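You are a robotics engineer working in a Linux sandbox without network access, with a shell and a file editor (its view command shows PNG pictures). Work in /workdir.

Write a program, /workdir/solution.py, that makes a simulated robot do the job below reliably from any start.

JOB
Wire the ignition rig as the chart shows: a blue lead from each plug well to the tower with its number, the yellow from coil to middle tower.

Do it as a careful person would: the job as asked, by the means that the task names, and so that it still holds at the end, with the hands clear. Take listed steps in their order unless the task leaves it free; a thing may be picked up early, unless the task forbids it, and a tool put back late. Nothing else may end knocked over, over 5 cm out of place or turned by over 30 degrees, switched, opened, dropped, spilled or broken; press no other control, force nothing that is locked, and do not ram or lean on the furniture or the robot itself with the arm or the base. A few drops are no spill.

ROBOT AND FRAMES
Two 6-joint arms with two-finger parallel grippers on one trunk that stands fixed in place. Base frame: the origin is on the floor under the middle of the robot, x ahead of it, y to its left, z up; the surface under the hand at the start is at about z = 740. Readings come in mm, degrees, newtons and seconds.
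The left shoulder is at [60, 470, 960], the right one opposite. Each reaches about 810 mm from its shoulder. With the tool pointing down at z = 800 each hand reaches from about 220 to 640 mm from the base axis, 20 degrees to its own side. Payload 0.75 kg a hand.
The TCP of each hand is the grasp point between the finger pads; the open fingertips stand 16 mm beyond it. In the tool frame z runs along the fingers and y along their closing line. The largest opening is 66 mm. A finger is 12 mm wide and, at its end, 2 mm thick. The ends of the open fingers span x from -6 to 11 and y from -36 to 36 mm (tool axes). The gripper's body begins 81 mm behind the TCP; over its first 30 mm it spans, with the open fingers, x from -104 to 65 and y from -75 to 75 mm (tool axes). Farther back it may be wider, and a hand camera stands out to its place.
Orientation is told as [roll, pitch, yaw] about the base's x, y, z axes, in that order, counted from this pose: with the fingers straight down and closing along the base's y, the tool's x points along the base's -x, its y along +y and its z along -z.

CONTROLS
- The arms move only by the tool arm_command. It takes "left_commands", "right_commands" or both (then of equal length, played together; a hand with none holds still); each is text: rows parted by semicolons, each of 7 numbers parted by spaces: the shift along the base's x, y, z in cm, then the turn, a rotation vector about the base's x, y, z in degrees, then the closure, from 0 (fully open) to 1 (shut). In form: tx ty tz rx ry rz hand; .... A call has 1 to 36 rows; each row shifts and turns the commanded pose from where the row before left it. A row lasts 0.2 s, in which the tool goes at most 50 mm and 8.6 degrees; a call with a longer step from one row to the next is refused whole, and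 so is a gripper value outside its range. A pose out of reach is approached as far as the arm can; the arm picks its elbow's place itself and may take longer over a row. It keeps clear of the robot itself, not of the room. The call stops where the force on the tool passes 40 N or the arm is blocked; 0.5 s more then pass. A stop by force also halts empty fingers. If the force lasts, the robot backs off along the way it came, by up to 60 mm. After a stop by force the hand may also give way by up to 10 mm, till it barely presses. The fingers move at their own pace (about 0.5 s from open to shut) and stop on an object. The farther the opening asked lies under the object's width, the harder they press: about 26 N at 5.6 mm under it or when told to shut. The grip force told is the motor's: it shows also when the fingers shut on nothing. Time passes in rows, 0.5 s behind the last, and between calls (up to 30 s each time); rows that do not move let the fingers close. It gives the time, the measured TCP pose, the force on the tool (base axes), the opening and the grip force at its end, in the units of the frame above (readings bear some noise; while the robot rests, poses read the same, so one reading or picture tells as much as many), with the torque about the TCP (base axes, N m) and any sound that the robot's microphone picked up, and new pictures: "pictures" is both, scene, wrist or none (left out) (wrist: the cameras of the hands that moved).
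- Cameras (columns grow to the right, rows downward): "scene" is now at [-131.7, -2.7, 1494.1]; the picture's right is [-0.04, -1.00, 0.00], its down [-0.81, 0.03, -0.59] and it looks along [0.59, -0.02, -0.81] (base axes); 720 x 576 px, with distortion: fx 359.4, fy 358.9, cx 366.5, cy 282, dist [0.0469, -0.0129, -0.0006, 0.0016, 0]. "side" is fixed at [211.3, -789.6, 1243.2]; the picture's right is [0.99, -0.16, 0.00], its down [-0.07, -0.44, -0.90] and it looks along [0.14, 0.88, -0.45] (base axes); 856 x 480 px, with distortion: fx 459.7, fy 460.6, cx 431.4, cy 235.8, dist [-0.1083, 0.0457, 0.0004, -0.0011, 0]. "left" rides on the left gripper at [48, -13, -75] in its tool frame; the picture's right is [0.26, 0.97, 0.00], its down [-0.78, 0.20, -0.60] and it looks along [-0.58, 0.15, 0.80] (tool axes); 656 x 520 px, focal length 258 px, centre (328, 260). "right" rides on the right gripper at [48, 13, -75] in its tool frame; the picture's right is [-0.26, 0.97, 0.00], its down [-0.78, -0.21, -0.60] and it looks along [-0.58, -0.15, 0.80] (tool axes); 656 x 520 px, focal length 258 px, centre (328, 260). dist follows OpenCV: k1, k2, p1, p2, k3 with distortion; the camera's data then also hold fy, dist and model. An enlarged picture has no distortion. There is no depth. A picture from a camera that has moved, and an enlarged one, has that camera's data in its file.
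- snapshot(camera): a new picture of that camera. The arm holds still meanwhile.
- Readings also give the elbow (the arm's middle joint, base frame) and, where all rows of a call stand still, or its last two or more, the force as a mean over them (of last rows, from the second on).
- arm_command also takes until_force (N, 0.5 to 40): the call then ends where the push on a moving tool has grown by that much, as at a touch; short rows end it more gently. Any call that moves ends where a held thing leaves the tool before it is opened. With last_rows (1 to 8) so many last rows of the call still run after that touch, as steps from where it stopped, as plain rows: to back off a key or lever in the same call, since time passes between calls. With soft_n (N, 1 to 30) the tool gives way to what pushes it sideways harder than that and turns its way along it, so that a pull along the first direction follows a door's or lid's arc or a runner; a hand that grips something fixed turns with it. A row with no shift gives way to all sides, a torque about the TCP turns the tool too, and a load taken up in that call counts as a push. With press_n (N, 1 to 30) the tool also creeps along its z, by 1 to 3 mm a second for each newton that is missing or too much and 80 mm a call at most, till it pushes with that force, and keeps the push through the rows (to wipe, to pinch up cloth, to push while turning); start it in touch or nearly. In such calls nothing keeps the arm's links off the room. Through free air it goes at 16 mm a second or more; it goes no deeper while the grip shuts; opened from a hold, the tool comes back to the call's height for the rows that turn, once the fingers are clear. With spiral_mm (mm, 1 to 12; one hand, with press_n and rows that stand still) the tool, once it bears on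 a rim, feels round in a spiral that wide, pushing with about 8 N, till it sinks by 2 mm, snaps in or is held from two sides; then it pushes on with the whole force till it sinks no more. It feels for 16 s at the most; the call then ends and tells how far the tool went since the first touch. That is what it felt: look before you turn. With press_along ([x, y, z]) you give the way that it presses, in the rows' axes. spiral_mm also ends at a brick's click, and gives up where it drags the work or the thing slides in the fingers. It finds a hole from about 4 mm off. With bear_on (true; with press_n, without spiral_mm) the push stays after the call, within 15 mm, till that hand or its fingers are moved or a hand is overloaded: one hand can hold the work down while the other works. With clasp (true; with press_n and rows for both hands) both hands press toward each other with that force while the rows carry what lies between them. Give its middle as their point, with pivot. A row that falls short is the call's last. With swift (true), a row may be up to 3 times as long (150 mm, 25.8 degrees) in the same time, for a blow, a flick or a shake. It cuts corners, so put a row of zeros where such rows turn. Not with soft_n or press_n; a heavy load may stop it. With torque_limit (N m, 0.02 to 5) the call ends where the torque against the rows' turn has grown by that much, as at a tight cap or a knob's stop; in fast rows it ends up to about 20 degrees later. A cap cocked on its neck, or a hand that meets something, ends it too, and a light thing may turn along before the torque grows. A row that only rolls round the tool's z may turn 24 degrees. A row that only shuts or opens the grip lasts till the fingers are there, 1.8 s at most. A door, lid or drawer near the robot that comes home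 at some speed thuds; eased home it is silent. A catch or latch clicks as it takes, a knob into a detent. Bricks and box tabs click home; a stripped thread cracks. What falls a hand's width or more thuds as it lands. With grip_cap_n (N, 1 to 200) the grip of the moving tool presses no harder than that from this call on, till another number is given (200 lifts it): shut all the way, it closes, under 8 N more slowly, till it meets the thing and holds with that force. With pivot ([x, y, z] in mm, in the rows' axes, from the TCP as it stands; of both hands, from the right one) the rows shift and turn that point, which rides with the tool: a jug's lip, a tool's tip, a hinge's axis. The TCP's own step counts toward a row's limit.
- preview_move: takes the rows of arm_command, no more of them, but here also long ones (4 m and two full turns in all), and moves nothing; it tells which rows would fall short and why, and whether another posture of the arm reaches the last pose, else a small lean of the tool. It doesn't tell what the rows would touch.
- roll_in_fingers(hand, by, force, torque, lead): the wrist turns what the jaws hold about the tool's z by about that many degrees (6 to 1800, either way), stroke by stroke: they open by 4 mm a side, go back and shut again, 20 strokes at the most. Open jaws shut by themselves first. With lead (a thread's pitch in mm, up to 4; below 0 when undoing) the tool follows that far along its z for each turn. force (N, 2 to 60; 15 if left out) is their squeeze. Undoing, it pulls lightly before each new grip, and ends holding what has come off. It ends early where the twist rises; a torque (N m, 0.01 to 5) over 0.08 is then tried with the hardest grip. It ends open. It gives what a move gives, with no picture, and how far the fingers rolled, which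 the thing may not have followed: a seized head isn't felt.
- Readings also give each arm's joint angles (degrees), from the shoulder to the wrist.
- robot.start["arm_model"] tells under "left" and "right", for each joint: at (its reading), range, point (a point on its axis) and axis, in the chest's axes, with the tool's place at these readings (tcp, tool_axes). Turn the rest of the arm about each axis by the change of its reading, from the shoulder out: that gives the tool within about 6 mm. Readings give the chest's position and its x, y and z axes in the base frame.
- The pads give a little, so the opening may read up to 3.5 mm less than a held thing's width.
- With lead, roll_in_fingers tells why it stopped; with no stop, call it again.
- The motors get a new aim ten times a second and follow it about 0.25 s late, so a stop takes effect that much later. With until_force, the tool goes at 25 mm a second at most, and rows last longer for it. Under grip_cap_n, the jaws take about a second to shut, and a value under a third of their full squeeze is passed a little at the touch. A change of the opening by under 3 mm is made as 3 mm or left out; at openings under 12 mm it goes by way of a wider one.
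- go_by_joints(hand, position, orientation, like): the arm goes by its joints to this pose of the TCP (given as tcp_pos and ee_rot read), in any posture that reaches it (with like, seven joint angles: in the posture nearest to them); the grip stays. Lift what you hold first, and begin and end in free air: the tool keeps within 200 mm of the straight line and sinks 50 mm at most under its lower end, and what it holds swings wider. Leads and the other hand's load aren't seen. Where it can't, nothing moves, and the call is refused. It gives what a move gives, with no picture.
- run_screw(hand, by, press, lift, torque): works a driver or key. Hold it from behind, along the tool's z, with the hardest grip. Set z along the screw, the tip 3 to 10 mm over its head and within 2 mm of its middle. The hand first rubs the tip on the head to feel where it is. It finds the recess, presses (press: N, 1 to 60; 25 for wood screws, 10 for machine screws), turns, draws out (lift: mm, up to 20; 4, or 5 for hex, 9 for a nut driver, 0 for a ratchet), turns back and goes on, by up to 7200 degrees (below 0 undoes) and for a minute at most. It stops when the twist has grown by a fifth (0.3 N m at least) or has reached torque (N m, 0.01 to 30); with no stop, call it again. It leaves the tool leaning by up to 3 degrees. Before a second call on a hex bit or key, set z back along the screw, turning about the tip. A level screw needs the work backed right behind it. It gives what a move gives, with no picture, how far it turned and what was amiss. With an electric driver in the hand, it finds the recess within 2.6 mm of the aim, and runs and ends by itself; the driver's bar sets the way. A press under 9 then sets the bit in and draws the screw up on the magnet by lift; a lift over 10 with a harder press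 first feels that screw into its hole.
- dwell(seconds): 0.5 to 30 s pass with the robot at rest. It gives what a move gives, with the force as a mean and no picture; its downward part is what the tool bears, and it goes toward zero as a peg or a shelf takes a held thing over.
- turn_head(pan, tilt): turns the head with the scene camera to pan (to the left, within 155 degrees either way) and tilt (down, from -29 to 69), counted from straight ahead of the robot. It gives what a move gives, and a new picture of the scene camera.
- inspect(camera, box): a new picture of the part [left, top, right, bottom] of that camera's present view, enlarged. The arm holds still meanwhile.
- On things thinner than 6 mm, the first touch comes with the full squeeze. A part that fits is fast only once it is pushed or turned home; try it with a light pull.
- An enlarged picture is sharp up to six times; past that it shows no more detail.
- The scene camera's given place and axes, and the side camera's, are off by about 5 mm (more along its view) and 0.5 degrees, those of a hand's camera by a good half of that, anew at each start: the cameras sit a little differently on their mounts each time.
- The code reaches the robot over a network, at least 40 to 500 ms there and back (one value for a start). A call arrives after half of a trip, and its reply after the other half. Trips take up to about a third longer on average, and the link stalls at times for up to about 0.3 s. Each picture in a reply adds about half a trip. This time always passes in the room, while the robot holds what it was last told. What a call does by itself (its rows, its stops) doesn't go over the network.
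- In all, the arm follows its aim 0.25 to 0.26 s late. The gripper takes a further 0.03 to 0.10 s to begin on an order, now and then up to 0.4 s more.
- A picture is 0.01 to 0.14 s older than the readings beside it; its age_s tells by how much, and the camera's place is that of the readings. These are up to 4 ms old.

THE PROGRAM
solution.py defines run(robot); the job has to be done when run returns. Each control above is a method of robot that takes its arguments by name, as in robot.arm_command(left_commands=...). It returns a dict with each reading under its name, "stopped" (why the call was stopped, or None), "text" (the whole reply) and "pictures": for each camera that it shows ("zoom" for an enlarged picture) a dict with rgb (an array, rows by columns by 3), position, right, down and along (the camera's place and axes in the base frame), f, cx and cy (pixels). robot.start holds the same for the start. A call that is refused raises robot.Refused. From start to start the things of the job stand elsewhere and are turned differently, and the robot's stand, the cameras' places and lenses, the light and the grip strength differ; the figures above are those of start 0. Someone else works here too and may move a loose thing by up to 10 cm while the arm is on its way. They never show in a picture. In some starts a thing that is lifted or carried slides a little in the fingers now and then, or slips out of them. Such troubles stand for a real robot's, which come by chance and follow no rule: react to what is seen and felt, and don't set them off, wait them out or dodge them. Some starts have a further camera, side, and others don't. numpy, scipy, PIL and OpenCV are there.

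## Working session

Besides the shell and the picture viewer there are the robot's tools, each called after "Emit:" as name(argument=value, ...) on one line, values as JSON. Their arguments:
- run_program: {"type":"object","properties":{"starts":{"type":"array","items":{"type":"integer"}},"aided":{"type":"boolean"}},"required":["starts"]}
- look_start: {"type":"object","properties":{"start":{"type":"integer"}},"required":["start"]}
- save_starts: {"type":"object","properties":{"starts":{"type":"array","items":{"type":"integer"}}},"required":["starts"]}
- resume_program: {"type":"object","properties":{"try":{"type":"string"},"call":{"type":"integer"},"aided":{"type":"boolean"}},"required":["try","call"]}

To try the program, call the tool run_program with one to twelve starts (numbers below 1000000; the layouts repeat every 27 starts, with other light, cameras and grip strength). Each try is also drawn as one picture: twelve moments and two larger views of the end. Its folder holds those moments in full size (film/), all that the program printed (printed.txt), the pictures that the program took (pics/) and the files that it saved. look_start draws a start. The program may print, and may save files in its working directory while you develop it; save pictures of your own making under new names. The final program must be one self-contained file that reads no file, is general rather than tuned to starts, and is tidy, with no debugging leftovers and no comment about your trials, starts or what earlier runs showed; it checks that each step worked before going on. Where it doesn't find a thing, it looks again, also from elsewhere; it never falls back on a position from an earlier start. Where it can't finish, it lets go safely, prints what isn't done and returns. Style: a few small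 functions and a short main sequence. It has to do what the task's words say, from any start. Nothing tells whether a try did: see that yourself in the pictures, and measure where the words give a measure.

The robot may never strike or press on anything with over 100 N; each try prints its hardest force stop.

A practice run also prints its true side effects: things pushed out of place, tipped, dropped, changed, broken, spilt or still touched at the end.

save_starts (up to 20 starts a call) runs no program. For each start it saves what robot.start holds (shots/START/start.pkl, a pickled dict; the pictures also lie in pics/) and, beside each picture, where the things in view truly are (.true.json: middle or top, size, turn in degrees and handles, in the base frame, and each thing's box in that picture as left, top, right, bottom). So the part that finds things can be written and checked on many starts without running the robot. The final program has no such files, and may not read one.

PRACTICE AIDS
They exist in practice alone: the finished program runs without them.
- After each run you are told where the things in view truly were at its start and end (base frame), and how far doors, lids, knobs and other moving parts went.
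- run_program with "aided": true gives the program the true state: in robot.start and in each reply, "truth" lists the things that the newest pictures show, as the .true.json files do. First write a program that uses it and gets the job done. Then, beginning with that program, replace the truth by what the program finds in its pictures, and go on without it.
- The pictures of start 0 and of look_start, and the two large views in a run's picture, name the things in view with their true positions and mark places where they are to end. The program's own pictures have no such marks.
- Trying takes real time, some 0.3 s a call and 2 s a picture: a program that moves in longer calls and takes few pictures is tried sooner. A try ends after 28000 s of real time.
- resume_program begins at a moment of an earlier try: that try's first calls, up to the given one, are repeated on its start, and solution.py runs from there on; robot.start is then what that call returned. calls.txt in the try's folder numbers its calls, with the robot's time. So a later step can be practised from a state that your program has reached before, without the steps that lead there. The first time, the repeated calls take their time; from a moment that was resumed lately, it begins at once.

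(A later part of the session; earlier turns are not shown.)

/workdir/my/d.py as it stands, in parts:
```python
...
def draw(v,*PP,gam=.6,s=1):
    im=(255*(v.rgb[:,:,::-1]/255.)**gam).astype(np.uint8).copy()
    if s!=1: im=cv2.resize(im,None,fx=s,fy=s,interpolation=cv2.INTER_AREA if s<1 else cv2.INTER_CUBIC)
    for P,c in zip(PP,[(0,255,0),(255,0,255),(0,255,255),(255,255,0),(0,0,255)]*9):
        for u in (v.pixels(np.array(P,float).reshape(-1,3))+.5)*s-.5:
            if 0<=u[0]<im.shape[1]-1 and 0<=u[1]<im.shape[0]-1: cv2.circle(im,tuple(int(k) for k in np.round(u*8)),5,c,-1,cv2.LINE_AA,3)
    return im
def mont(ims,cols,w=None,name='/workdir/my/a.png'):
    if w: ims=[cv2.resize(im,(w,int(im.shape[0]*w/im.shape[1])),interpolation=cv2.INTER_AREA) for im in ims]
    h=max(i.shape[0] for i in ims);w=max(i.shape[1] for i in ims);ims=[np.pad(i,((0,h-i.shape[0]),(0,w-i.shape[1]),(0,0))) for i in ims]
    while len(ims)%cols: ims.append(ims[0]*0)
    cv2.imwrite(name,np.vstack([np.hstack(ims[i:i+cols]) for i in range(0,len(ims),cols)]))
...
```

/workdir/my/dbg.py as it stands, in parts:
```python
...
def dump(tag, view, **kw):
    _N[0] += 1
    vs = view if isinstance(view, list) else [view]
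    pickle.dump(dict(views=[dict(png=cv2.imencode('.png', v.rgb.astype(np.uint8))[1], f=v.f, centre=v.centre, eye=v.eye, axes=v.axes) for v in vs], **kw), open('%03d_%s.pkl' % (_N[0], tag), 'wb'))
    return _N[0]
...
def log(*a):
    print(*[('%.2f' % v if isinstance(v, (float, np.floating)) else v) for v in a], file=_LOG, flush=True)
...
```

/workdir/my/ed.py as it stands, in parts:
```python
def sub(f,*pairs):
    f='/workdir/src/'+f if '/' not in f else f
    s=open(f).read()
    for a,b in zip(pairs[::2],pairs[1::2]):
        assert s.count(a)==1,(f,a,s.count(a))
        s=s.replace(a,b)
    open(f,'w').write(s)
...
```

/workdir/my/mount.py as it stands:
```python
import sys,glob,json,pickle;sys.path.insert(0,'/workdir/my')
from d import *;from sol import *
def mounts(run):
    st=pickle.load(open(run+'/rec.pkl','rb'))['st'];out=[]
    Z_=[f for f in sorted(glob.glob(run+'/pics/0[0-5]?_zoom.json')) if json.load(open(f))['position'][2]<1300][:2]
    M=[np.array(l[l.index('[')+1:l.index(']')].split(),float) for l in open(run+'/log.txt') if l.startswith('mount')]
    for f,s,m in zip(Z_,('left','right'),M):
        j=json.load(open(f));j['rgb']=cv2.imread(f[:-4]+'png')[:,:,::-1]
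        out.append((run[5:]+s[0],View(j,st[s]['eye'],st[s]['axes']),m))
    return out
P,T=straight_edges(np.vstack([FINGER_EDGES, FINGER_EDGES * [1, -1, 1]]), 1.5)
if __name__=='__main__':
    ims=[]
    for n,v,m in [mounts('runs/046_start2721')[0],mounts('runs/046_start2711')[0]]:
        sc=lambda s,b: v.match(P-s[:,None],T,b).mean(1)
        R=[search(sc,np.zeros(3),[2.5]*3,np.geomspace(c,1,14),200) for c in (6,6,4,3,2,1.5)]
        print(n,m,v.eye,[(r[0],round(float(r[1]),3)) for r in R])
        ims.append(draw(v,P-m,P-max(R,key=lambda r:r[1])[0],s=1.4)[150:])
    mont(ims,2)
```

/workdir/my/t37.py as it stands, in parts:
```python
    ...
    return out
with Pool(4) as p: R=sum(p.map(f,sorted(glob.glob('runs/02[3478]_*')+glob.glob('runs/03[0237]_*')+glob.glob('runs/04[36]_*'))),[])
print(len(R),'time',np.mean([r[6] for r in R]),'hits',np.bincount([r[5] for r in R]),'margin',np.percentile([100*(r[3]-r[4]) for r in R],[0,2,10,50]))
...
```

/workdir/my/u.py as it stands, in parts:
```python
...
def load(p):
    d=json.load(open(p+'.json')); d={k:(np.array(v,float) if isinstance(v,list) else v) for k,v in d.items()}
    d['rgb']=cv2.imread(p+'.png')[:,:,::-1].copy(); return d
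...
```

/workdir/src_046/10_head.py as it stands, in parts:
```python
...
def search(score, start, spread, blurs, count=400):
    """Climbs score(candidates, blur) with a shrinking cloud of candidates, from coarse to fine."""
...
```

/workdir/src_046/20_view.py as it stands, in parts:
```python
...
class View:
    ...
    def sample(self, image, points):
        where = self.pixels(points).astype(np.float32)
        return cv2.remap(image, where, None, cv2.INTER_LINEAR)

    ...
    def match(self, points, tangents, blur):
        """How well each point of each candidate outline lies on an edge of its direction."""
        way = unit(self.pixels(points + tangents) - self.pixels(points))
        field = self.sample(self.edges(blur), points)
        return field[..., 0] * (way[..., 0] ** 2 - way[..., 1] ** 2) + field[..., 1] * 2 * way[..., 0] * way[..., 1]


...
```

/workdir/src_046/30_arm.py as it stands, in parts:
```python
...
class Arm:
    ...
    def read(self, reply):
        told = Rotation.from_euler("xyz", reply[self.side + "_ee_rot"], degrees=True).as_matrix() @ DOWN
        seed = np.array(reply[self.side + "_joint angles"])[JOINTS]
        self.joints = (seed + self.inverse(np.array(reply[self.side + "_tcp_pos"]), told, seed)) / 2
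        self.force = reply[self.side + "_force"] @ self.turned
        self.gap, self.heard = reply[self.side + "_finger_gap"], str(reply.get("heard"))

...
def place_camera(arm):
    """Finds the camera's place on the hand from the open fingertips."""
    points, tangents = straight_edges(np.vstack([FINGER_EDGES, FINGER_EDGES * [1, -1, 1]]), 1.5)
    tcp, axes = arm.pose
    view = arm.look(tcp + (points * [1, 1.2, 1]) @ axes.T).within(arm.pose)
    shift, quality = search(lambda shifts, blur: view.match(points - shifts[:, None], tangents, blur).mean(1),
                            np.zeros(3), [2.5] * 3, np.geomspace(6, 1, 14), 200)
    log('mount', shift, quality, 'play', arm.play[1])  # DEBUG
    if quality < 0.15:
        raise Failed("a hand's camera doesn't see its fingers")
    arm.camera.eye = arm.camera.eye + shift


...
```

```bash
cd /workdir && cat src/70_job.py; cat my/d.py; python my/mount.py
```

```text
# ---------------------------------------------------------------- the job

FRONT = -275.0  # here a lifted lead is clear of the loops of the plugged ones
SPAN = 328.0  # from one boot of the slack yellow lead to the other
YELLOW_REST = np.array([-110, -165, 0]), -90  # here its right boot stays clear of the lower leads
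MOST_TRIES = 4  # at a boot that stays where it is
UNLINKED = 18.0  # with this much doubt, two boots are not on one cable


class Job:
    """Each step gives True once its part is done, and is tried again till then."""

    def __init__(self, robot):
        self.robot, self.snapped, self.plugged = robot, set(), set()
        self.left, self.right = self.arms = Arm(robot, "left"), Arm(robot, "right")
        self.pans = itertools.cycle((0, 12, -12))
        self.couples = []  # where the boots of each blue lead have been seen
        _JOB.append(self)  # DEBUG
        self.rests = {}  # where each hand lays its boot down if a step fails
        self.misses, self.patience = [], 2  # where boots couldn't be taken, and how often a place is tried
        self.clearings = []  # for which towers other leads have been pulled out of the way

    def persist(self, step, times):
        for _ in range(times):
            try:
                if step():
                    self.rests = {}
                    return True
            except (Failed, self.robot.Refused) as trouble:
                print(f"Setback: {trouble}.")
                log('TROUBLE', trouble)  # DEBUG
                with contextlib.suppress(self.robot.Refused):
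                    self.clear_hands()
        return False

    def clear_hands(self):
        for arm in self.arms:
            if not arm.holds():
                let_go(arm)
        self.put_down()

    def put_down(self):
        if any(arm.holds() for arm in self.arms):
            lay({arm: self.rests[arm] for arm in self.arms if arm.holds()}, self.plugged)

    def find_rig(self):
        park(*self.arms)
        self.head = Head(self.robot)
        log('head', self.head.origin, turn_of(self.head.turned), self.head.quality)  # DEBUG
        if self.head.quality < 0.3:
            self.robot.turn_head(pan=next(self.pans), tilt=52)
            raise Failed("the rig is not to be seen")
        for arm in self.arms:
            calibrate(arm, self.head)
            rise(arm)
            park(arm)
        return True

    def survey(self, colour=None):
        """Looks over the bench, and also from above if a boot of that colour's leads is missing."""
        head = self.head
        survey = Survey(head.view.eye, self.plugged)
        platform = apparent((np.array([170, 0, 833]) - head.origin) @ head.turned, head.view.eye)
        for ys in ((-270, 190), (90, 520)):
            survey.add(head.look(grid((-305, 50), ys, [0])), (BENCH - platform) @ head.turned[0] > 0)
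        for arm, y in ((self.right, -110), (self.left, 340)):
            if survey.lacks(colour):
                arm.opening = OPEN
                travel({arm: overhead(arm, (np.array([-160, y, 0]), attitude(0, -12)), 270)}, 45)
                tcp, axes = arm.pose
                shown = arm.shows((BENCH.reshape(-1, 3) + 12 * X - tcp) @ axes).reshape(BENCH.shape[:2])
                survey.add(arm.look(), shown & (BENCH[..., 0] < -90) & (np.abs(BENCH[..., 1] - y) < 260))
                park(arm)
        log('survey', dump('survey', [v for v, _ in survey.views], shown=[np.packbits(s) for _, s in survey.views], plugged=set(self.plugged), boots=[b.__dict__ for b in survey.boots]), len(survey.views), ' '.join('%s%s(%d,%d)%d' % (b.colour[0], b.kind[0], *b.place[:2], yaw_of(b.axis)) for b in survey.boots))  # DEBUG
        return survey

    def missed(self, boot):
        return sum(np.linalg.norm(boot.place - place) < 15 for place in self.misses)

    def can_take(self, arm, boot, tilts=TILTS):
        worth_trying = boot.quality >= 0 and self.missed(boot) < self.patience
        return worth_trying and grasp_axes(arm, boot, self.plugged, tilts) is not None

    def take(self, arm, boot, tilts=TILTS):
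        if boot.quality < 0 or self.missed(boot) >= MOST_TRIES:
            raise Failed("a boot can't be taken")
        self.misses.append(boot.place)
        take(arm, boot, self.plugged, tilts)
        self.misses.pop()

    def connect(self, arm, name):
        plug(arm, name)
        self.snapped.add(name)
        self.plugged.add(name)
        self.misses, self.patience = [], 2
        del self.rests[arm]

    def check(self):
        """Looks whether the boots that have snapped in are still in their sockets."""
        self.plugged = set()
        for ys in ((-150, 60), (100, 380)):
            names = [name for name in self.snapped if ys[0] < SOCKETS[name][1] < ys[1]]
            if names:
                view = self.head.look(grid((-60, 20), ys, (30, 120))).vivid()
                self.plugged.update(name for name in names if looks_plugged(view, name))
        log('check', len(self.plugged))  # DEBUG

    def yellow_lead(self, survey):
        """The left and the right boot of the loose yellow lead."""
        boots = survey.ends("yellow", "gray")[:2] or survey.overhanging("yellow")
        if not boots:
            raise Failed("the yellow lead is not to be seen")
        return sorted(boots if len(boots) > 1 else [*boots, survey.far_end(*boots)], key=lambda boot: -boot.place[1])

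    def blue_leads(self, survey, begun=()):
        """The blue leads that are loose or begun, as (black boot, gray boot), those nearest to the rig first."""
        blacks, grays = ([boot for boot in begun if boot.kind == kind] + survey.ends("blue", kind)
                         for kind in ("black", "gray"))
        doubts = np.zeros((len(blacks), len(grays)))
        for i, black in enumerate(blacks):
            for j, (doubt, _) in enumerate(survey.link(black, grays)):
                known = any(np.abs(couple - (black.place, grays[j].place)).max() < 15 for couple in self.couples)
                doubts[i, j] = min(doubt - 4 * known, UNLINKED)
        log('doubts', doubts.round(1).tolist())  # DEBUG
        leads = [(blacks[i], grays[j]) for i, j in zip(*linear_sum_assignment(doubts)) if doubts[i, j] < UNLINKED]
        self.couples += [np.array([black.place, gray.place]) for black, gray in leads]
        if survey.lacks("blue") or len(leads) < sum(f"well {number}" not in self.plugged for number in range(1, 5)):
            paired = [boot for lead in leads for boot in lead]
            for boot in (boot for boot in blacks + grays if boot not in paired):
                end = survey.far_end(boot)
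                if any(np.linalg.norm(end.place - other.place) < 32 for other in paired):
                    end.quality = -1  # the boot there is another lead's
                if end.quality == 0 or survey.surplus("blue", boot.kind) <= 0:
                    leads.append((boot, end) if boot in blacks else (end, boot))
        return sorted(leads, key=lambda lead: -lead[0].place[0] - lead[1].place[0])

    def uppermost_first(self, survey, leads):
        """The leads, with each that lies across another put before it."""
        courses, order = {lead: survey.course(*lead) for lead in leads}, list(leads)
        for a, b in itertools.combinations(leads, 2):
            ends = crossing(courses[a], courses[b]), crossing(courses[b], courses[a])
            if ends[0] is not None and ends[1] is not None and order.index(a) < order.index(b):
                view = self.head.look(np.vstack(ends)[:, None] + grid((-20, 20), (-20, 20), [0]))
                log('crossing', dump('x', view, a=courses[a], b=courses[b]), ends[0].mean(0), sheen(view, ends[0]), sheen(view, ends[1]))  # DEBUG
                if sheen(view, ends[1]) > 1.4 * sheen(view, ends[0]):
                    order.insert(order.index(a), order.pop(order.index(b)))
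        return order

    def just_laid(self, lead):
        return any(np.linalg.norm(boot.place - place) < 30 for boot in lead for place, _ in self.rests.values())

    def tug(self, arm, boot, rest, height=130.0):
        """Pulls a lead by one boot, which is lifted that high and laid down at the rest."""
        log('tug', arm.side, rest)  # DEBUG
        self.rests = {arm: rest}
        self.take(arm, boot, ANY_TILTS)
        draw_back(arm)
        lift([arm], height)
        if height > HIGH:
            guide(arm, [(*rest[0][:2], height, rest[1])])
        lay(self.rests, self.plugged)

    def fetch(self, survey, lead, tilts):
        """Lifts a lead by both its boots (left, right). If one is hard to get at or is turned back, the lead is pulled
        away from there by the other instead. False if neither can be taken."""
        boots = dict(zip(self.arms, lead))
        handy = {arm: arm.sign * boot.axis[1] > -0.4 and self.can_take(arm, boot, tilts) for arm, boot in boots.items()}
        if all(handy.values()) and lead[0].place[1] - lead[1].place[1] > 220:
            for arm in sorted(boots, key=lambda arm: boots[arm].quality > 0):
                self.take(arm, boots[arm], tilts)
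            lift(self.arms)
            return True
        for arm, other in sorted(zip(self.arms, lead[::-1]), key=lambda choice: not handy[choice[0]]):
            rest = survey.spot(-205 if other.place[0] > -140 else -85, 120 + 310 * arm.sign, 90 * arm.sign)
            if self.can_take(arm, boots[arm], ANY_TILTS) and np.linalg.norm(rest[0] - boots[arm].place) > 50:
                self.tug(arm, boots[arm], rest)
                return True
        return False

    def free_lane(self, survey, cables):
        """Where the yellow lead's right boot is to lie so that the lead, laid straight, keeps off these cables."""
        places = grid(range(-246, -49, 2), range(-190, -149, 5), [0])
        apart = np.minimum(np.abs(places[:, :1] - cables[cables[:, 1] < 230, 0]).min(1), 55)
        place = survey.roomiest(places, -90, 0.4 * apart - 0.02 * np.linalg.norm(places - YELLOW_REST[0], axis=1))
        while place[1] < 0 and not self.left.reaches((place + (0, SPAN - 10, 130), attitude(90, 30))):
            place = place + 10 * Y
        return place

    def ready_yellow(self):
        """Lays the yellow lead so that the lower leads can be taken, and won't cover its right boot when plugged."""
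        survey = self.survey("yellow")
        left, right = self.yellow_lead(survey)
        leads = self.uppermost_first(survey, self.blue_leads(survey))
        lower = np.vstack([X] + [survey.course(*lead) for lead in leads[:2]])
        log('covers', on_bench(survey.charts["yellow"], lower[None]).max(), survey.covers((left, right), lower))  # DEBUG
        if survey.covers((left, right), lower) or not self.can_take(self.right, right, ANY_TILTS):
            place = self.free_lane(survey, lower)
            self.rests = {self.left: (place + SPAN * Y, 90), self.right: (place, -90)}
            log('lane', place)  # DEBUG
            self.fetch(survey, (left, right), ANY_TILTS)
            self.put_down()
        elif right.place[1] > -130 or right.place[0] > -38 or not self.can_take(self.right, right):
            self.tug(self.right, right, survey.spot(np.clip(right.place[0], -215, -78), -165, -90))
        else:
            return True
        return False

    def wire_next(self):
        """Works on the first lead that isn't in at both ends."""
        self.check()
        names = next((names for names in ORDER if not self.plugged.issuperset(names)), None)
        if names is None:
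            return True
        begun = [seated(name) for name in names if name in self.plugged]
        if names[0] not in self.plugged and any(SOCKETS[name][2] > SOCKETS[names[0]][2] + 20 for name in self.plugged):
            raise Failed(f"{names[0]} is covered by the leads above it")
        if "coil" in names:
            self.wire_yellow(begun, next(name for name in names if name not in self.plugged))
        else:
            self.wire_blue(begun, *names)
        return False

    def wire_yellow(self, begun, name):
        arm = self.right
        if begun:
            self.rests = {arm: (np.array([-125, -262, 0]), -95)}
            self.take(arm, self.survey().far_end(*begun))
            lift([arm], 100)
        else:
            left, right = self.yellow_lead(self.survey("yellow"))
            self.rests = {arm: YELLOW_REST}
            if self.can_take(arm, right):
                self.take(arm, right)
            elif self.can_take(arm, right, ANY_TILTS):
                self.tug(arm, right, YELLOW_REST)
                return
            elif self.can_take(arm, left):
                self.take(arm, left)
            else:
                self.patience = MOST_TRIES
                raise Failed("the yellow lead can't be taken")
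            draw_out(arm)
            self.rests = {arm: (np.array([-90, 165, 58]), 90)}
        try:
            self.connect(arm, name)
        except Failed:
            if arm.holds() and not begun:
                draw_in(arm)
            raise

    def wire_blue(self, begun, tower, well):
        survey = self.survey("blue")
        leads = [lead for lead in self.blue_leads(survey, begun) if set(begun) <= set(lead)]
        leads = sorted(self.uppermost_first(survey, leads), key=lambda lead: not self.just_laid(lead))
        if begun or self.clearings.count(tower) > 2 or not self.make_room(survey, leads, tower, well):
            self.fetch_blue(survey, leads, begun)
        if self.right.holds() and self.left.holds():
            self.carry(SOCKETS[tower])
        if self.right.holds():
            self.connect(self.right, tower)
        if self.left.holds():
            self.rests = {self.left: survey.spot(-160, SOCKETS[tower][1] + 375, 90)}
            self.connect(self.left, well)

    def fetch_blue(self, survey, leads, begun):
        """Lifts the loose boots of the first lead that allows it, or else moves a lead to where it may."""
        for black, gray in leads:
            lane = np.clip((black.place[0] + gray.place[0]) / 2, -215, -190 if self.plugged else -85)
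            self.rests = {self.left: survey.spot(lane, 395, 90), self.right: survey.spot(lane, -85, -90)}
            if begun:
                arm, boot = (self.left, black) if gray in begun else (self.right, gray)
                self.take(arm, boot)
                lift([arm])
            if begun or self.fetch(survey, (black, gray), TILTS):
                return
        for arm, boot in (choice for lead in leads for choice in zip(self.arms, lead)):
            if self.can_take(arm, boot, ANY_TILTS):
                self.pull_free(survey, arm, boot)
                return
        self.patience = MOST_TRIES
        raise Failed("no blue lead can be taken")

    def make_room(self, survey, leads, tower, well):
        """Pulls a blue lead whose boot lies under a loop, or will when its turn comes. False if there is no need."""
        coming = self.plugged.union((tower, well), ("tower middle", "coil") if tower == "tower 4" else ())
        for lead in leads:
            for arm, boot, other in zip(self.arms, lead, lead[::-1]):
                caught = under_loop(other, self.plugged)
                due = caught or (lead != leads[0] and under_loop(boot, coming))
                if due and not under_loop(boot, self.plugged) and self.can_take(arm, boot, ANY_TILTS):
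                    self.clearings.append(tower)
                    if caught:
                        self.pull_free(survey, arm, boot)
                    else:
                        lane = np.clip(boot.place[0], -215, -85)
                        self.tug(arm, boot, survey.spot(lane, 120 + 280 * arm.sign, 90 * arm.sign))
                    self.rests = {}
                    return True
        return False

    def pull_free(self, survey, arm, boot):
        """Lifts one boot of a blue lead so high that the other comes away from where it can't be taken."""
        self.tug(arm, boot, survey.spot(-210, 120 + 310 * arm.sign, 90 * arm.sign), HANG)

    def carry(self, tower):
        """Brings the blue lead in the hands before the rig, around and over the leads that are in."""
        if self.plugged:
            middle = np.mean([arm.pose[0][1] for arm in self.arms])
            travel({arm: arm.holding(np.array([FRONT, middle + 230 * arm.sign, HIGH]), 90 * arm.sign)
                    for arm in self.arms}, 20)
        travel({self.right: self.right.holding(np.array([-90, tower[1] - 20, HIGH]), 0),
                self.left: self.left.holding(np.array([-90, tower[1] + 340, HIGH]), 25)}, 20)


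def run(robot):
    job = Job(robot)
    if job.persist(job.find_rig, times=6):
        job.persist(job.ready_yellow, times=5)
        job.persist(job.wire_next, times=30)
    job.survey("blue")  # DEBUG
    missing = [name for name in SOCKETS if name not in job.plugged]
    print("Not plugged: " + ", ".join(missing) if missing else "All five leads are plugged in.")


import numpy as np,cv2
np.set_printoptions(precision=1,suppress=True,linewidth=200)
def draw(v,*PP,gam=.6,s=1):
    im=(255*(v.rgb[:,:,::-1]/255.)**gam).astype(np.uint8).copy()
    if s!=1: im=cv2.resize(im,None,fx=s,fy=s,interpolation=cv2.INTER_AREA if s<1 else cv2.INTER_CUBIC)
    for P,c in zip(PP,[(0,255,0),(255,0,255),(0,255,255),(255,255,0),(0,0,255)]*9):
        for u in (v.pixels(np.array(P,float).reshape(-1,3))+.5)*s-.5:
            if 0<=u[0]<im.shape[1]-1 and 0<=u[1]<im.shape[0]-1: cv2.circle(im,tuple(int(k) for k in np.round(u*8)),5,c,-1,cv2.LINE_AA,3)
    return im
def mont(ims,cols,w=None,name='/workdir/my/a.png'):
    if w: ims=[cv2.resize(im,(w,int(im.shape[0]*w/im.shape[1])),interpolation=cv2.INTER_AREA) for im in ims]
    h=max(i.shape[0] for i in ims);w=max(i.shape[1] for i in ims);ims=[np.pad(i,((0,h-i.shape[0]),(0,w-i.shape[1]),(0,0))) for i in ims]
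    while len(ims)%cols: ims.append(ims[0]*0)
    cv2.imwrite(name,np.vstack([np.hstack(ims[i:i+cols]) for i in range(0,len(ims),cols)]))
def label(im,t): return cv2.putText(im,t,(4,16),0,.55,(0,0,255),2)
def undump(f):
    import pickle,sol
    d=pickle.load(open(f,'rb'));V=[]
    for w in d['views']:
        V.append(sol.View(dict(rgb=cv2.imdecode(w['png'],1),f=w['f'],cx=w['centre'][0]+.5,cy=w['centre'][1]+.5,right=[1,0,0],down=[0,1,0],along=[0,0,1]),w['eye'],w['axes']))
    d['views']=V;d['v']=V[0] if V else None;return d
def recs(run):
    import pickle
    f=open(run+'/rec.pkl','rb');out=[]
    while True:
        try: out.append(pickle.load(f))
        except EOFError: return out
046_start2721l [1.9 3.6 1.5] [ 47.2 -12.1 -74.2] [(array([1.9, 3.6, 1.5]), 0.332), (array([1.9, 3.6, 1.5]), 0.327), (array([ 4.5,  1.1, -5.5]), 0.43), (array([ 4.2,  1.2, -4.7]), 0.413), (array([ 4.4,  1. , -5.6]), 0.421), (array([ 4.2,  1.4, -4.5]), 0.406)]
046_start2711l [ 6.5  1.3 -1.7] [ 46.9 -12.2 -74.5] [(array([ 6.4,  1.4, -1.5]), 0.452), (array([ 6.5,  1.4, -1.6]), 0.454), (array([ 6.5,  1.3, -1.7]), 0.456), (array([ 6.5,  1.3, -1.7]), 0.456), (array([ 6.6,  1.3, -1.8]), 0.457), (array([ 6.6,  1.3, -1.8]), 0.457)]
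```

View /workdir/my/a.png

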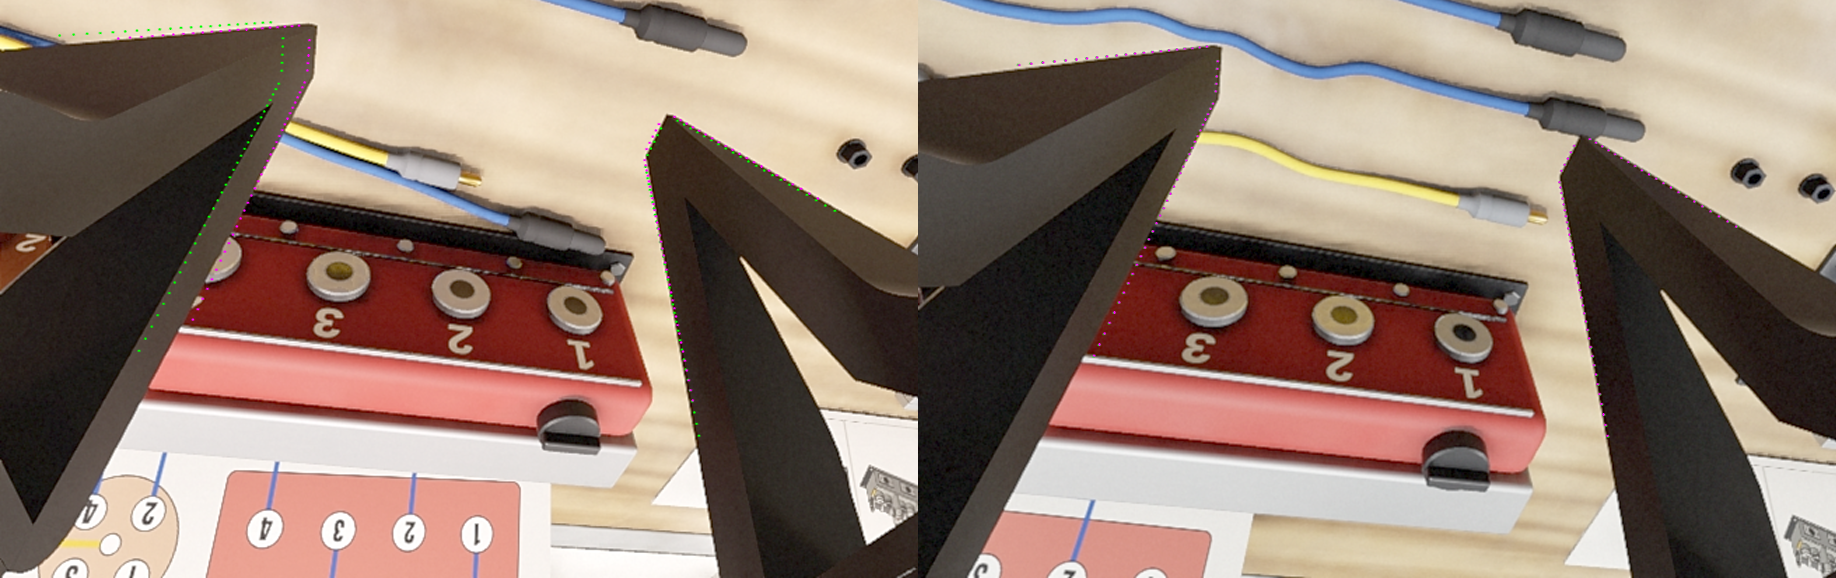

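```bash
cd /workdir && cat > my/t38.py <<'E'
from mount import *
ims=[]
for n,v,m in [mounts('runs/027_start66')[0],mounts('runs/027_start66')[1]]:
    sc=lambda s,b: v.match(P-s[:,None],T,b).mean(1)
    R=[search(sc,np.zeros(3),[3.5]*3,np.geomspace(c,1,14)) for c in (6,4,3,2,1.5)]
    print(n,m,v.eye,[(r[0],round(float(r[1]),3)) for r in R])
    ims.append(draw(v,P-m,P-max(R,key=lambda r:r[1])[0],s=1.4)[100:])
mont(ims,2)
M={'l':[],'r':[]}
for run in sorted(glob.glob('runs/02[3478]_*')+glob.glob('runs/03[0237]_*')+glob.glob('runs/04[36]_*')):
    try: L=[np.array(l[l.index('[')+1:l.index(']')].split(),float) for l in open(run+'/log.txt') if l.startswith('mount')]
    except: continue
    for k,m in zip('lr',L): M[k].append(m)
for k in M: print(k,len(M[k]),np.mean(M[k],0),np.std(M[k],0),np.min(M[k],0),np.max(M[k],0))
E
python my/t38.py
```

```text
027_start66l [ 4.3 -4.7  0.8] [ 47.2 -11.8 -74.7] [(array([ 4.2, -4.8,  0.6]), 0.294), (array([ 1.6, -2.3,  5. ]), 0.334), (array([ 1.6, -2.3,  5. ]), 0.334), (array([ 1.6, -2.3,  5. ]), 0.334), (array([ 1.6, -2.3,  5. ]), 0.334)]
027_start66r [ 0.2 -0.1 -0.4] [ 48.6  13.2 -74.3] [(array([ 0.2, -0.1, -0.6]), 0.37), (array([ 0.3, -0. , -0.9]), 0.371), (array([ 0.6,  0.1, -1.8]), 0.373), (array([ 0.6,  0.2, -2. ]), 0.376), (array([ 0.7,  0.2, -2. ]), 0.376)]
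l 79 [ 1.4 -0.1  0.5] [2.1 1.7 2.5] [-2.3 -4.7 -6.6] [6.8 3.6 5.9]
r 79 [-0.3 -1.2  0.1] [2.3 1.6 2.8] [-6.3 -4.1 -5.8] [4.6 3.2 6.3]
```

View /workdir/my/a.png

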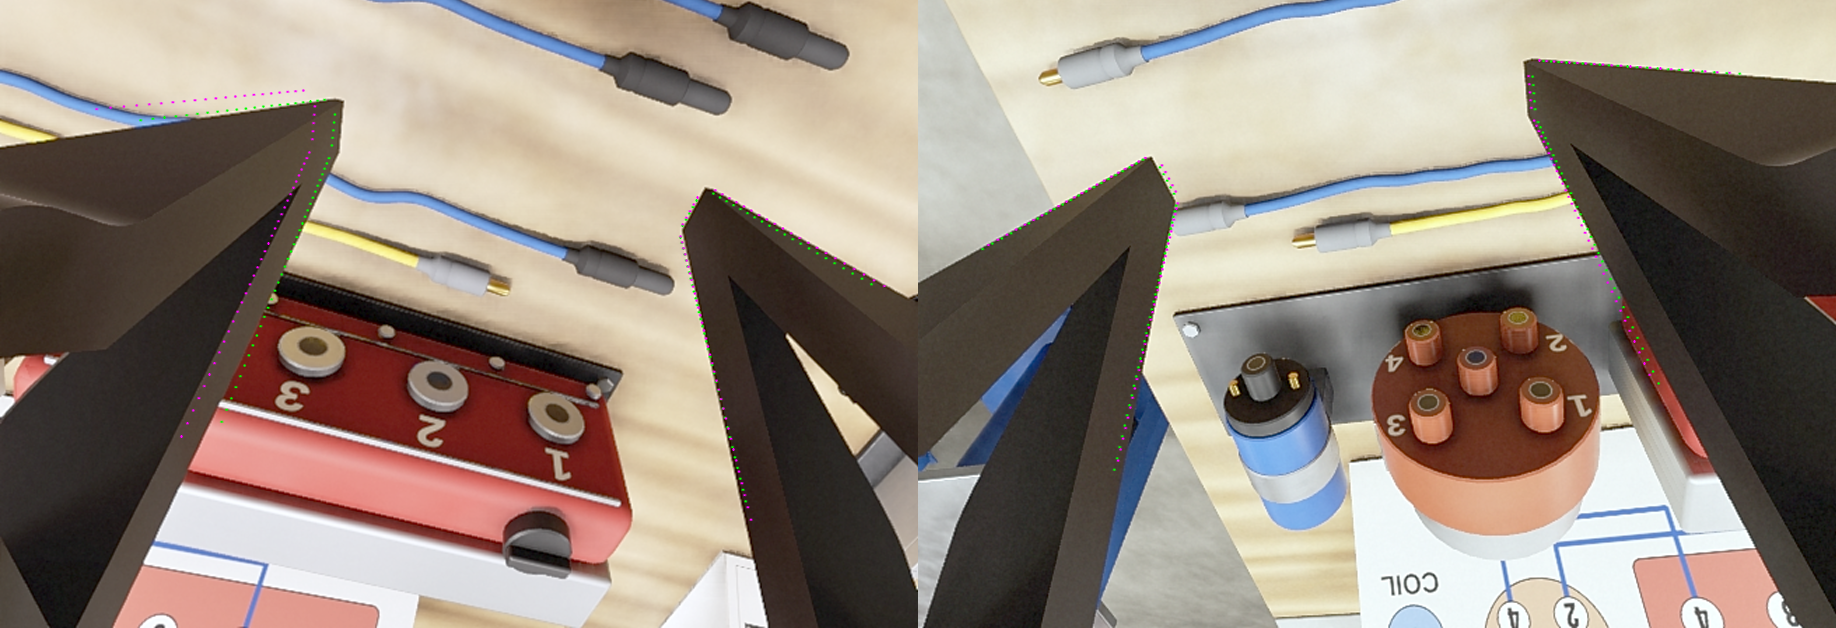

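```bash
cd /workdir && cat > my/t39.py <<'E'
from mount import *
from multiprocessing import Pool
import time
def f(run):
    out=[]
    try: MM=mounts(run)
    except Exception as e: return out
    for n,v,m in MM:
        top=np.percentile(v.rgb,80)
        ins=v.sample(v.rgb,(np.linspace((2,33,10),(-5,33,-30),20)*np.array([[[1,1,1]],[[1,-1,1]]])-m))
        v.rgb=np.maximum(v.rgb,np.float32(0.35*top))
        sc=lambda s,b: v.match(P-s[:,None],T,b).mean(1)
        R=[search(sc,np.zeros(3),[3.]*3,np.geomspace(c,1,14)) for c in (6,4,2)]
        best=max(R,key=lambda r:r[1])
        far=lambda s,b: sc(s,b)-(np.linalg.norm(s-best[0],axis=1)<4)
        second=max(search(far,np.zeros(3),[3.5]*3,np.geomspace(c,1,14))[1] for c in (4,2))
        out.append((n,m,best[0],best[1],second,sum(np.linalg.norm(r[0]-best[0])<2 for r in R),top,np.median(ins.max(2),1).max()/top,R[0][0]))
    return out
with Pool(4) as p: R=sum(p.map(f,sorted(glob.glob('runs/02[3478]_*')+glob.glob('runs/03[0237]_*')+glob.glob('runs/04[36]_*'))),[])
pickle.dump(R,open('my/t39.pkl','wb'))
np.set_printoptions(precision=2)
print(len(R),'top',np.percentile([r[6] for r in R],[0,10,50,100]),'finger',np.percentile([r[7] for r in R],[0,50,90,100]),'hits',np.bincount([r[5] for r in R]),'q',np.percentile([r[3] for r in R],[0,2,10,50]),'margin',np.percentile([100*(r[3]-r[4]) for r in R],[0,2,10,50]))
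D=np.array([r[2]-r[1] for r in R]);print(D.mean(0),D.std(0))
np.set_printoptions(precision=1)
for r in R:
    if np.linalg.norm(r[1]-r[2])>1.5 or r[3]-r[4]<.02 or r[5]<3: print(r[0],r[1],r[2],r[8],'%.2f %.2f'%r[3:5],r[5])
E
python my/t39.py
```

```text
130 top [145. 171. 192. 239.] finger [0.08 0.16 0.2  0.24] hits [  0   0   1 129] q [0.28 0.31 0.33 0.37] margin [3.96 4.66 6.6  9.39]
[ 0.34 -0.11 -1.15] [0.45 0.53 1.1 ]
027_start28l [ 3.4 -4.1 -0.6] [ 3.7 -4.8 -2.3] [ 3.6 -4.5 -1.7] 0.30 0.23 3
027_start35l [ 1.1 -1.8  5. ] [ 1.5 -2.1  3.5] [ 1.2 -1.8  3.8] 0.33 0.26 3
027_start65l [ 3.  -1.2 -0.3] [ 3.4 -1.5 -1.8] [ 3.3 -1.5 -1.7] 0.41 0.30 3
027_start66l [ 4.3 -4.7  0.8] [ 4.6 -5.4 -1. ] [ 4.5 -5.3 -1. ] 0.32 0.25 3
027_start82l [ 0.6 -0.1  0.7] [ 1.1 -0.5 -1. ] [ 0.9 -0.4 -0.5] 0.38 0.27 3
028_start17l [ 0.1 -1.5  2.2] [ 0.7 -2.   0.8] [ 0.6 -2.   0.9] 0.34 0.26 3
028_start18l [-1.8 -2.5  0.5] [-1.5 -3.  -1.1] [-1.6 -2.8 -1. ] 0.32 0.24 3
032_start20l [ 2.1 -0.3  2.6] [ 3.  -1.  -0.3] [ 2.3 -0.5  1.6] 0.31 0.24 2
032_start21l [-0.3  1.  -5.3] [ 0.1  0.8 -6.8] [ 0.   0.8 -6.8] 0.41 0.30 3
032_start24l [ 0.2 -1.2 -1.9] [ 0.7 -1.8 -3.9] [ 0.2 -1.6 -3. ] 0.34 0.26 3
032_start26l [ 3.5 -2.9 -2. ] [ 4.1 -3.4 -3.8] [ 3.9 -3.3 -3.6] 0.35 0.29 3
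032_start98l [ 1.1 -1.2  0.8] [ 2.  -2.1 -2.3] [ 1.9 -2.  -2. ] 0.36 0.29 3
033_start113l [ 2.5  0.7 -1.5] [ 3.   0.3 -3.2] [ 2.9  0.4 -3. ] 0.36 0.24 3
033_start122l [-0.  -0.3  1. ] [ 0.7 -0.8 -1.9] [ 0.5 -0.8 -1.1] 0.36 0.30 3
033_start125l [ 3.4  0.2 -1.1] [ 3.9 -0.2 -2.7] [ 3.6 -0.  -2.4] 0.35 0.31 3
033_start126l [ 1.  -2.   1.3] [ 1.5 -2.6 -0.5] [ 1.2 -2.5  0.4] 0.35 0.26 3
033_start129l [-1.7 -0.4  1.8] [-1.2 -0.8  0. ] [-1.6 -0.6  0.7] 0.34 0.24 3
033_start132l [ 4.7 -1.1  0.6] [ 5.3 -1.5 -0.8] [ 5.  -1.4 -0.5] 0.38 0.28 3
033_start133l [ 4.9 -0.5  0.3] [ 5.6 -0.9 -1.4] [ 5.2 -0.7 -0.6] 0.37 0.30 3
037_start138l [ 0.4 -1.2  0.6] [ 0.8 -1.5 -1.9] [ 0.7 -1.5 -1.8] 0.31 0.24 3
037_start141r [ 0.4  1.  -0.5] [ 0.9  1.6 -2.4] [ 0.7  1.4 -1.6] 0.37 0.29 3
037_start144l [ 3.1  0.5 -1.9] [ 3.5  0.1 -3.4] [ 3.4  0.2 -3.1] 0.42 0.30 3
037_start144r [-0.6  1.9 -2.8] [-0.2  2.5 -4.3] [-0.3  2.3 -3.9] 0.34 0.27 3
037_start145l [2.7 1.1 0.9] [ 3.1  0.8 -0.6] [ 3.   0.9 -0.2] 0.39 0.28 3
037_start153l [ 3.5  0.9 -3.9] [ 3.9  0.6 -5.5] [ 3.7  0.7 -4.7] 0.41 0.29 3
037_start163r [ 3.6  0.3 -5.8] [ 4.   0.7 -7.2] [ 3.9  0.7 -7.1] 0.37 0.25 3
043_start148l [-1.7 -1.2  2.4] [-1.2 -1.5  0.7] [-1.4 -1.3  1. ] 0.29 0.25 3
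043_start151l [3.6 0.8 2.8] [4.2 0.5 1.3] [3.6 0.8 2.2] 0.34 0.29 3
043_start157l [-0.   0.   4.5] [ 2.8 -2.9 -1.9] [ 2.8 -2.9 -1.9] 0.34 0.29 3
043_start161l [-0.6  1.2  0.6] [-0.1  1.  -1.3] [-0.3  1.  -0.3] 0.38 0.26 3
043_start190l [ 4.7  0.5 -3.2] [ 5.1  0.2 -4.7] [ 5.1  0.2 -4.6] 0.40 0.28 3
043_start217l [ 2.  -2.1 -2.2] [ 2.4 -2.6 -3.8] [ 2.2 -2.4 -3.1] 0.38 0.27 3
043_start244l [ 6.8  1.  -6.6] [ 7.4  1.1 -9.3] [ 7.4  1.1 -9.2] 0.45 0.30 3
046_start2703l [ 1.7 -2.1 -0.6] [ 2.3 -2.3 -2.5] [ 2.  -2.2 -1.6] 0.35 0.26 3
046_start2705l [ 6.2 -1.   2. ] [ 9.5 -4.  -4.7] [ 9.4 -3.9 -4.4] 0.32 0.27 3
046_start2706l [ 3.2 -1.3 -5.1] [ 3.6 -1.7 -6.9] [ 3.5 -1.6 -6.3] 0.40 0.30 3
046_start2714l [-1.1  0.1  1.8] [-0.6 -0.3  0.3] [-0.7 -0.2  0.5] 0.36 0.26 3
046_start2717l [ 2.  -0.8 -1.9] [ 2.5 -1.1 -3.5] [ 2.4 -1.  -3.6] 0.40 0.28 3
046_start2721l [1.9 3.6 1.5] [ 4.7  0.9 -6.4] [ 4.7  0.9 -6.4] 0.41 0.32 3
046_start2724l [ 1.3 -0.9  0.5] [ 1.8 -1.4 -1. ] [ 1.5 -1.2  0.1] 0.37 0.28 3
```

```bash
cd /workdir && cat > my/t40.py <<'E'
from mount import *
from multiprocessing import Pool
B={r[0]:r[2] for r in pickle.load(open('my/t39.pkl','rb'))}
def f(run):
    out=[]
    try: MM=mounts(run)
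    except Exception as e: return out
    for n,v,m in MM:
        v.rgb=np.maximum(v.rgb,np.float32(0.3*np.percentile(v.rgb,80)))
        sc=lambda s,b: v.match(P-s[:,None],T,b).mean(1)
        R=[search(sc,np.zeros(3),[2.5]*3,np.geomspace(6,1,14),200) for c in range(8)]
        out.append((n,m,np.array([r[0] for r in R]),min(r[1] for r in R)))
    return out
with Pool(4) as p: R=sum(p.map(f,sorted(glob.glob('runs/02[3478]_*')+glob.glob('runs/03[0237]_*')+glob.glob('runs/04[36]_*'))),[])
np.set_printoptions(precision=2)
D=np.array([r[2].mean(0)-r[1] for r in R]);print(np.median(D,0),D.std(0),'q',np.percentile([r[3] for r in R],[0,10,50]),'spread',np.percentile([np.ptp(r[2],axis=0).max() for r in R],[50,90,100]))
np.set_printoptions(precision=1)
for r in R:
    if np.linalg.norm(r[1]-r[2],axis=1).max()>1.3 or np.linalg.norm(B[r[0]]-r[2],axis=1).max()>2.5: print(r[0],r[1],B[r[0]],r[2].mean(0),np.ptp(r[2],axis=0))
E
python my/t40.py
```

```text
[ 0.07  0.02 -0.45] [0.37 0.4  0.92] q [0.26 0.3  0.35] spread [0.38 1.03 6.  ]
027_start28l [ 3.4 -4.1 -0.6] [ 3.7 -4.8 -2.3] [ 3.5 -4.4 -1.5] [0.4 0.3 1. ]
027_start35l [ 1.1 -1.8  5. ] [ 1.5 -2.1  3.5] [ 1.2 -1.9  4.4] [0.2 0.2 1.3]
027_start55l [-1.1  0.7  4.3] [-0.8  0.4  3. ] [-0.9  0.5  3.1] [0.2 0.1 0.4]
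027_start55r [-1.  -1.6  2. ] [-0.7 -1.1  0.8] [-0.8 -1.2  1. ] [0.1 0.1 0.3]
027_start66l [ 4.3 -4.7  0.8] [ 4.6 -5.4 -1. ] [ 4.4 -5.2 -0.7] [0.3 0.3 0.6]
027_start82l [ 0.6 -0.1  0.7] [ 1.1 -0.5 -1. ] [ 0.9 -0.4 -0.5] [0.1 0.1 0.2]
028_start17l [ 0.1 -1.5  2.2] [ 0.7 -2.   0.8] [ 0.3 -1.9  1.7] [0.4 0.3 1. ]
028_start18l [-1.8 -2.5  0.5] [-1.5 -3.  -1.1] [-1.6 -2.8 -0.9] [0.2 0.1 0.2]
032_start20l [ 2.1 -0.3  2.6] [ 3.  -1.  -0.3] [ 2.3 -0.5  1.6] [0.1 0.1 0.5]
032_start21l [-0.3  1.  -5.3] [ 0.1  0.8 -6.8] [-0.1  0.9 -6.3] [0.2 0.1 0.7]
032_start24l [ 0.2 -1.2 -1.9] [ 0.7 -1.8 -3.9] [ 0.3 -1.4 -2.5] [0.1 0.2 1.2]
032_start25l [0.4 0.7 5.9] [0.4 0.4 5.6] [0.2 0.6 6.3] [0.8 0.6 2.6]
032_start98l [ 1.1 -1.2  0.8] [ 2.  -2.1 -2.3] [ 1.8 -1.9 -1.7] [0.5 0.4 1.5]
033_start122l [-0.  -0.3  1. ] [ 0.7 -0.8 -1.9] [ 0.3 -0.7 -0.4] [0.3 0.1 0.8]
033_start123l [ 2.7 -1.2 -0.3] [ 3.2 -1.9 -1.3] [ 3.1 -1.5 -1.2] [0.3 0.3 0.7]
033_start125l [ 3.4  0.2 -1.1] [ 3.9 -0.2 -2.7] [ 3.6 -0.1 -2.2] [0.5 0.3 1.8]
033_start126l [ 1.  -2.   1.3] [ 1.5 -2.6 -0.5] [ 1.1 -2.3  0.4] [0.2 0.3 0.5]
033_start129l [-1.7 -0.4  1.8] [-1.2 -0.8  0. ] [-1.5 -0.6  0.7] [0.1 0.2 0.7]
033_start132l [ 4.7 -1.1  0.6] [ 5.3 -1.5 -0.8] [ 5.  -1.3 -0.3] [0.2 0.2 0.7]
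033_start133l [ 4.9 -0.5  0.3] [ 5.6 -0.9 -1.4] [ 4.8 -0.4  0.5] [0.6 0.3 1.8]
037_start138l [ 0.4 -1.2  0.6] [ 0.8 -1.5 -1.9] [ 0.7 -1.5 -1.6] [0.2 0.1 0.5]
037_start141r [ 0.4  1.  -0.5] [ 0.9  1.6 -2.4] [ 0.7  1.3 -1.6] [0.1 0.2 0.7]
037_start145l [2.7 1.1 0.9] [ 3.1  0.8 -0.6] [ 2.9  0.9 -0.1] [0.2 0.1 0.5]
043_start157l [-0.   0.   4.5] [ 2.8 -2.9 -1.9] [ 2.5 -2.6 -0.9] [0.1 0.2 0.6]
043_start244l [ 6.8  1.  -6.6] [ 7.4  1.1 -9.3] [ 6.7  1.4 -7.2] [0.7 0.9 1.9]
046_start2703l [ 1.7 -2.1 -0.6] [ 2.3 -2.3 -2.5] [ 2.  -2.1 -1.8] [0.3 0.2 0.6]
046_start2705l [ 6.2 -1.   2. ] [ 9.5 -4.  -4.7] [ 8.1 -2.9 -1.9] [3.1 2.8 6. ]
046_start2714l [-1.1  0.1  1.8] [-0.6 -0.3  0.3] [-0.9 -0.2  0.9] [0.2 0.1 0.8]
046_start2717l [ 2.  -0.8 -1.9] [ 2.5 -1.1 -3.5] [ 2.3 -1.  -3.1] [0.4 0.1 1.1]
046_start2721l [1.9 3.6 1.5] [ 4.7  0.9 -6.4] [ 4.6  1.  -5.9] [0.4 0.3 1.2]
```

```bash
cd /workdir && python - <<'E'
import sys;sys.path.insert(0,'my')
from ed import *
sub('30_arm.py','''    shift, quality = search(lambda shifts, blur: view.match(points - shifts[:, None], tangents, blur).mean(1),
                            np.zeros(3), [2.5] * 3, np.geomspace(6, 1, 14), 200)
''','''    view.rgb = np.maximum(view.rgb, 0.3 * float(np.percentile(view.rgb, 80)))  # hides the edges within the fingers

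    def score(shifts, blur):
        return view.match(points - shifts[:, None], tangents, blur).mean(1)

    fits = [search(score, np.zeros(3), [2.5] * 3, np.geomspace(coarse, 1, 14), 200) for coarse in (6, 5, 4, 3, 2)]
    shift, quality = max(fits, key=lambda fit: fit[1])
''','''from the open fingertips."""''','''from the outline of the open fingertips."""''')
sub('my/t40.py',"R=[search(sc,np.zeros(3),[2.5]*3,np.geomspace(6,1,14),200) for c in range(8)]","R=[max((search(sc,np.zeros(3),[2.5]*3,np.geomspace(c,1,14),200) for c in (6,5,4,3,2)),key=lambda r:r[1]) for k in range(6)]","max()>1.3","max()>2.5")
E
python my/t40.py; my/build.sh my/dbg.py; python -c "import ast;ast.parse(open('solution.py').read())"
```

```text
[ 0.23  0.04 -0.81] [0.45 0.51 1.08] q [0.29 0.34 0.37] spread [0.04 0.16 0.76]
032_start20l [ 2.1 -0.3  2.6] [ 3.  -1.  -0.3] [ 2.9 -1.  -0.1] [0.2 0.  0.8]
032_start98l [ 1.1 -1.2  0.8] [ 2.  -2.1 -2.3] [ 2.  -2.1 -2.2] [0. 0. 0.]
037_start138l [ 0.4 -1.2  0.6] [ 0.8 -1.5 -1.9] [ 0.8 -1.5 -1.8] [0.1 0.  0.2]
043_start157l [-0.   0.   4.5] [ 2.8 -2.9 -1.9] [ 2.9 -2.9 -1.9] [0.1 0.  0.2]
043_start244l [ 6.8  1.  -6.6] [ 7.4  1.1 -9.3] [ 7.3  1.2 -9.1] [0.1 0.1 0.3]
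046_start2705l [ 6.2 -1.   2. ] [ 9.5 -4.  -4.7] [ 9.4 -3.9 -4.5] [0.  0.  0.1]
046_start2721l [1.9 3.6 1.5] [ 4.7  0.9 -6.4] [ 4.7  1.  -6.2] [0. 0. 0.]
```

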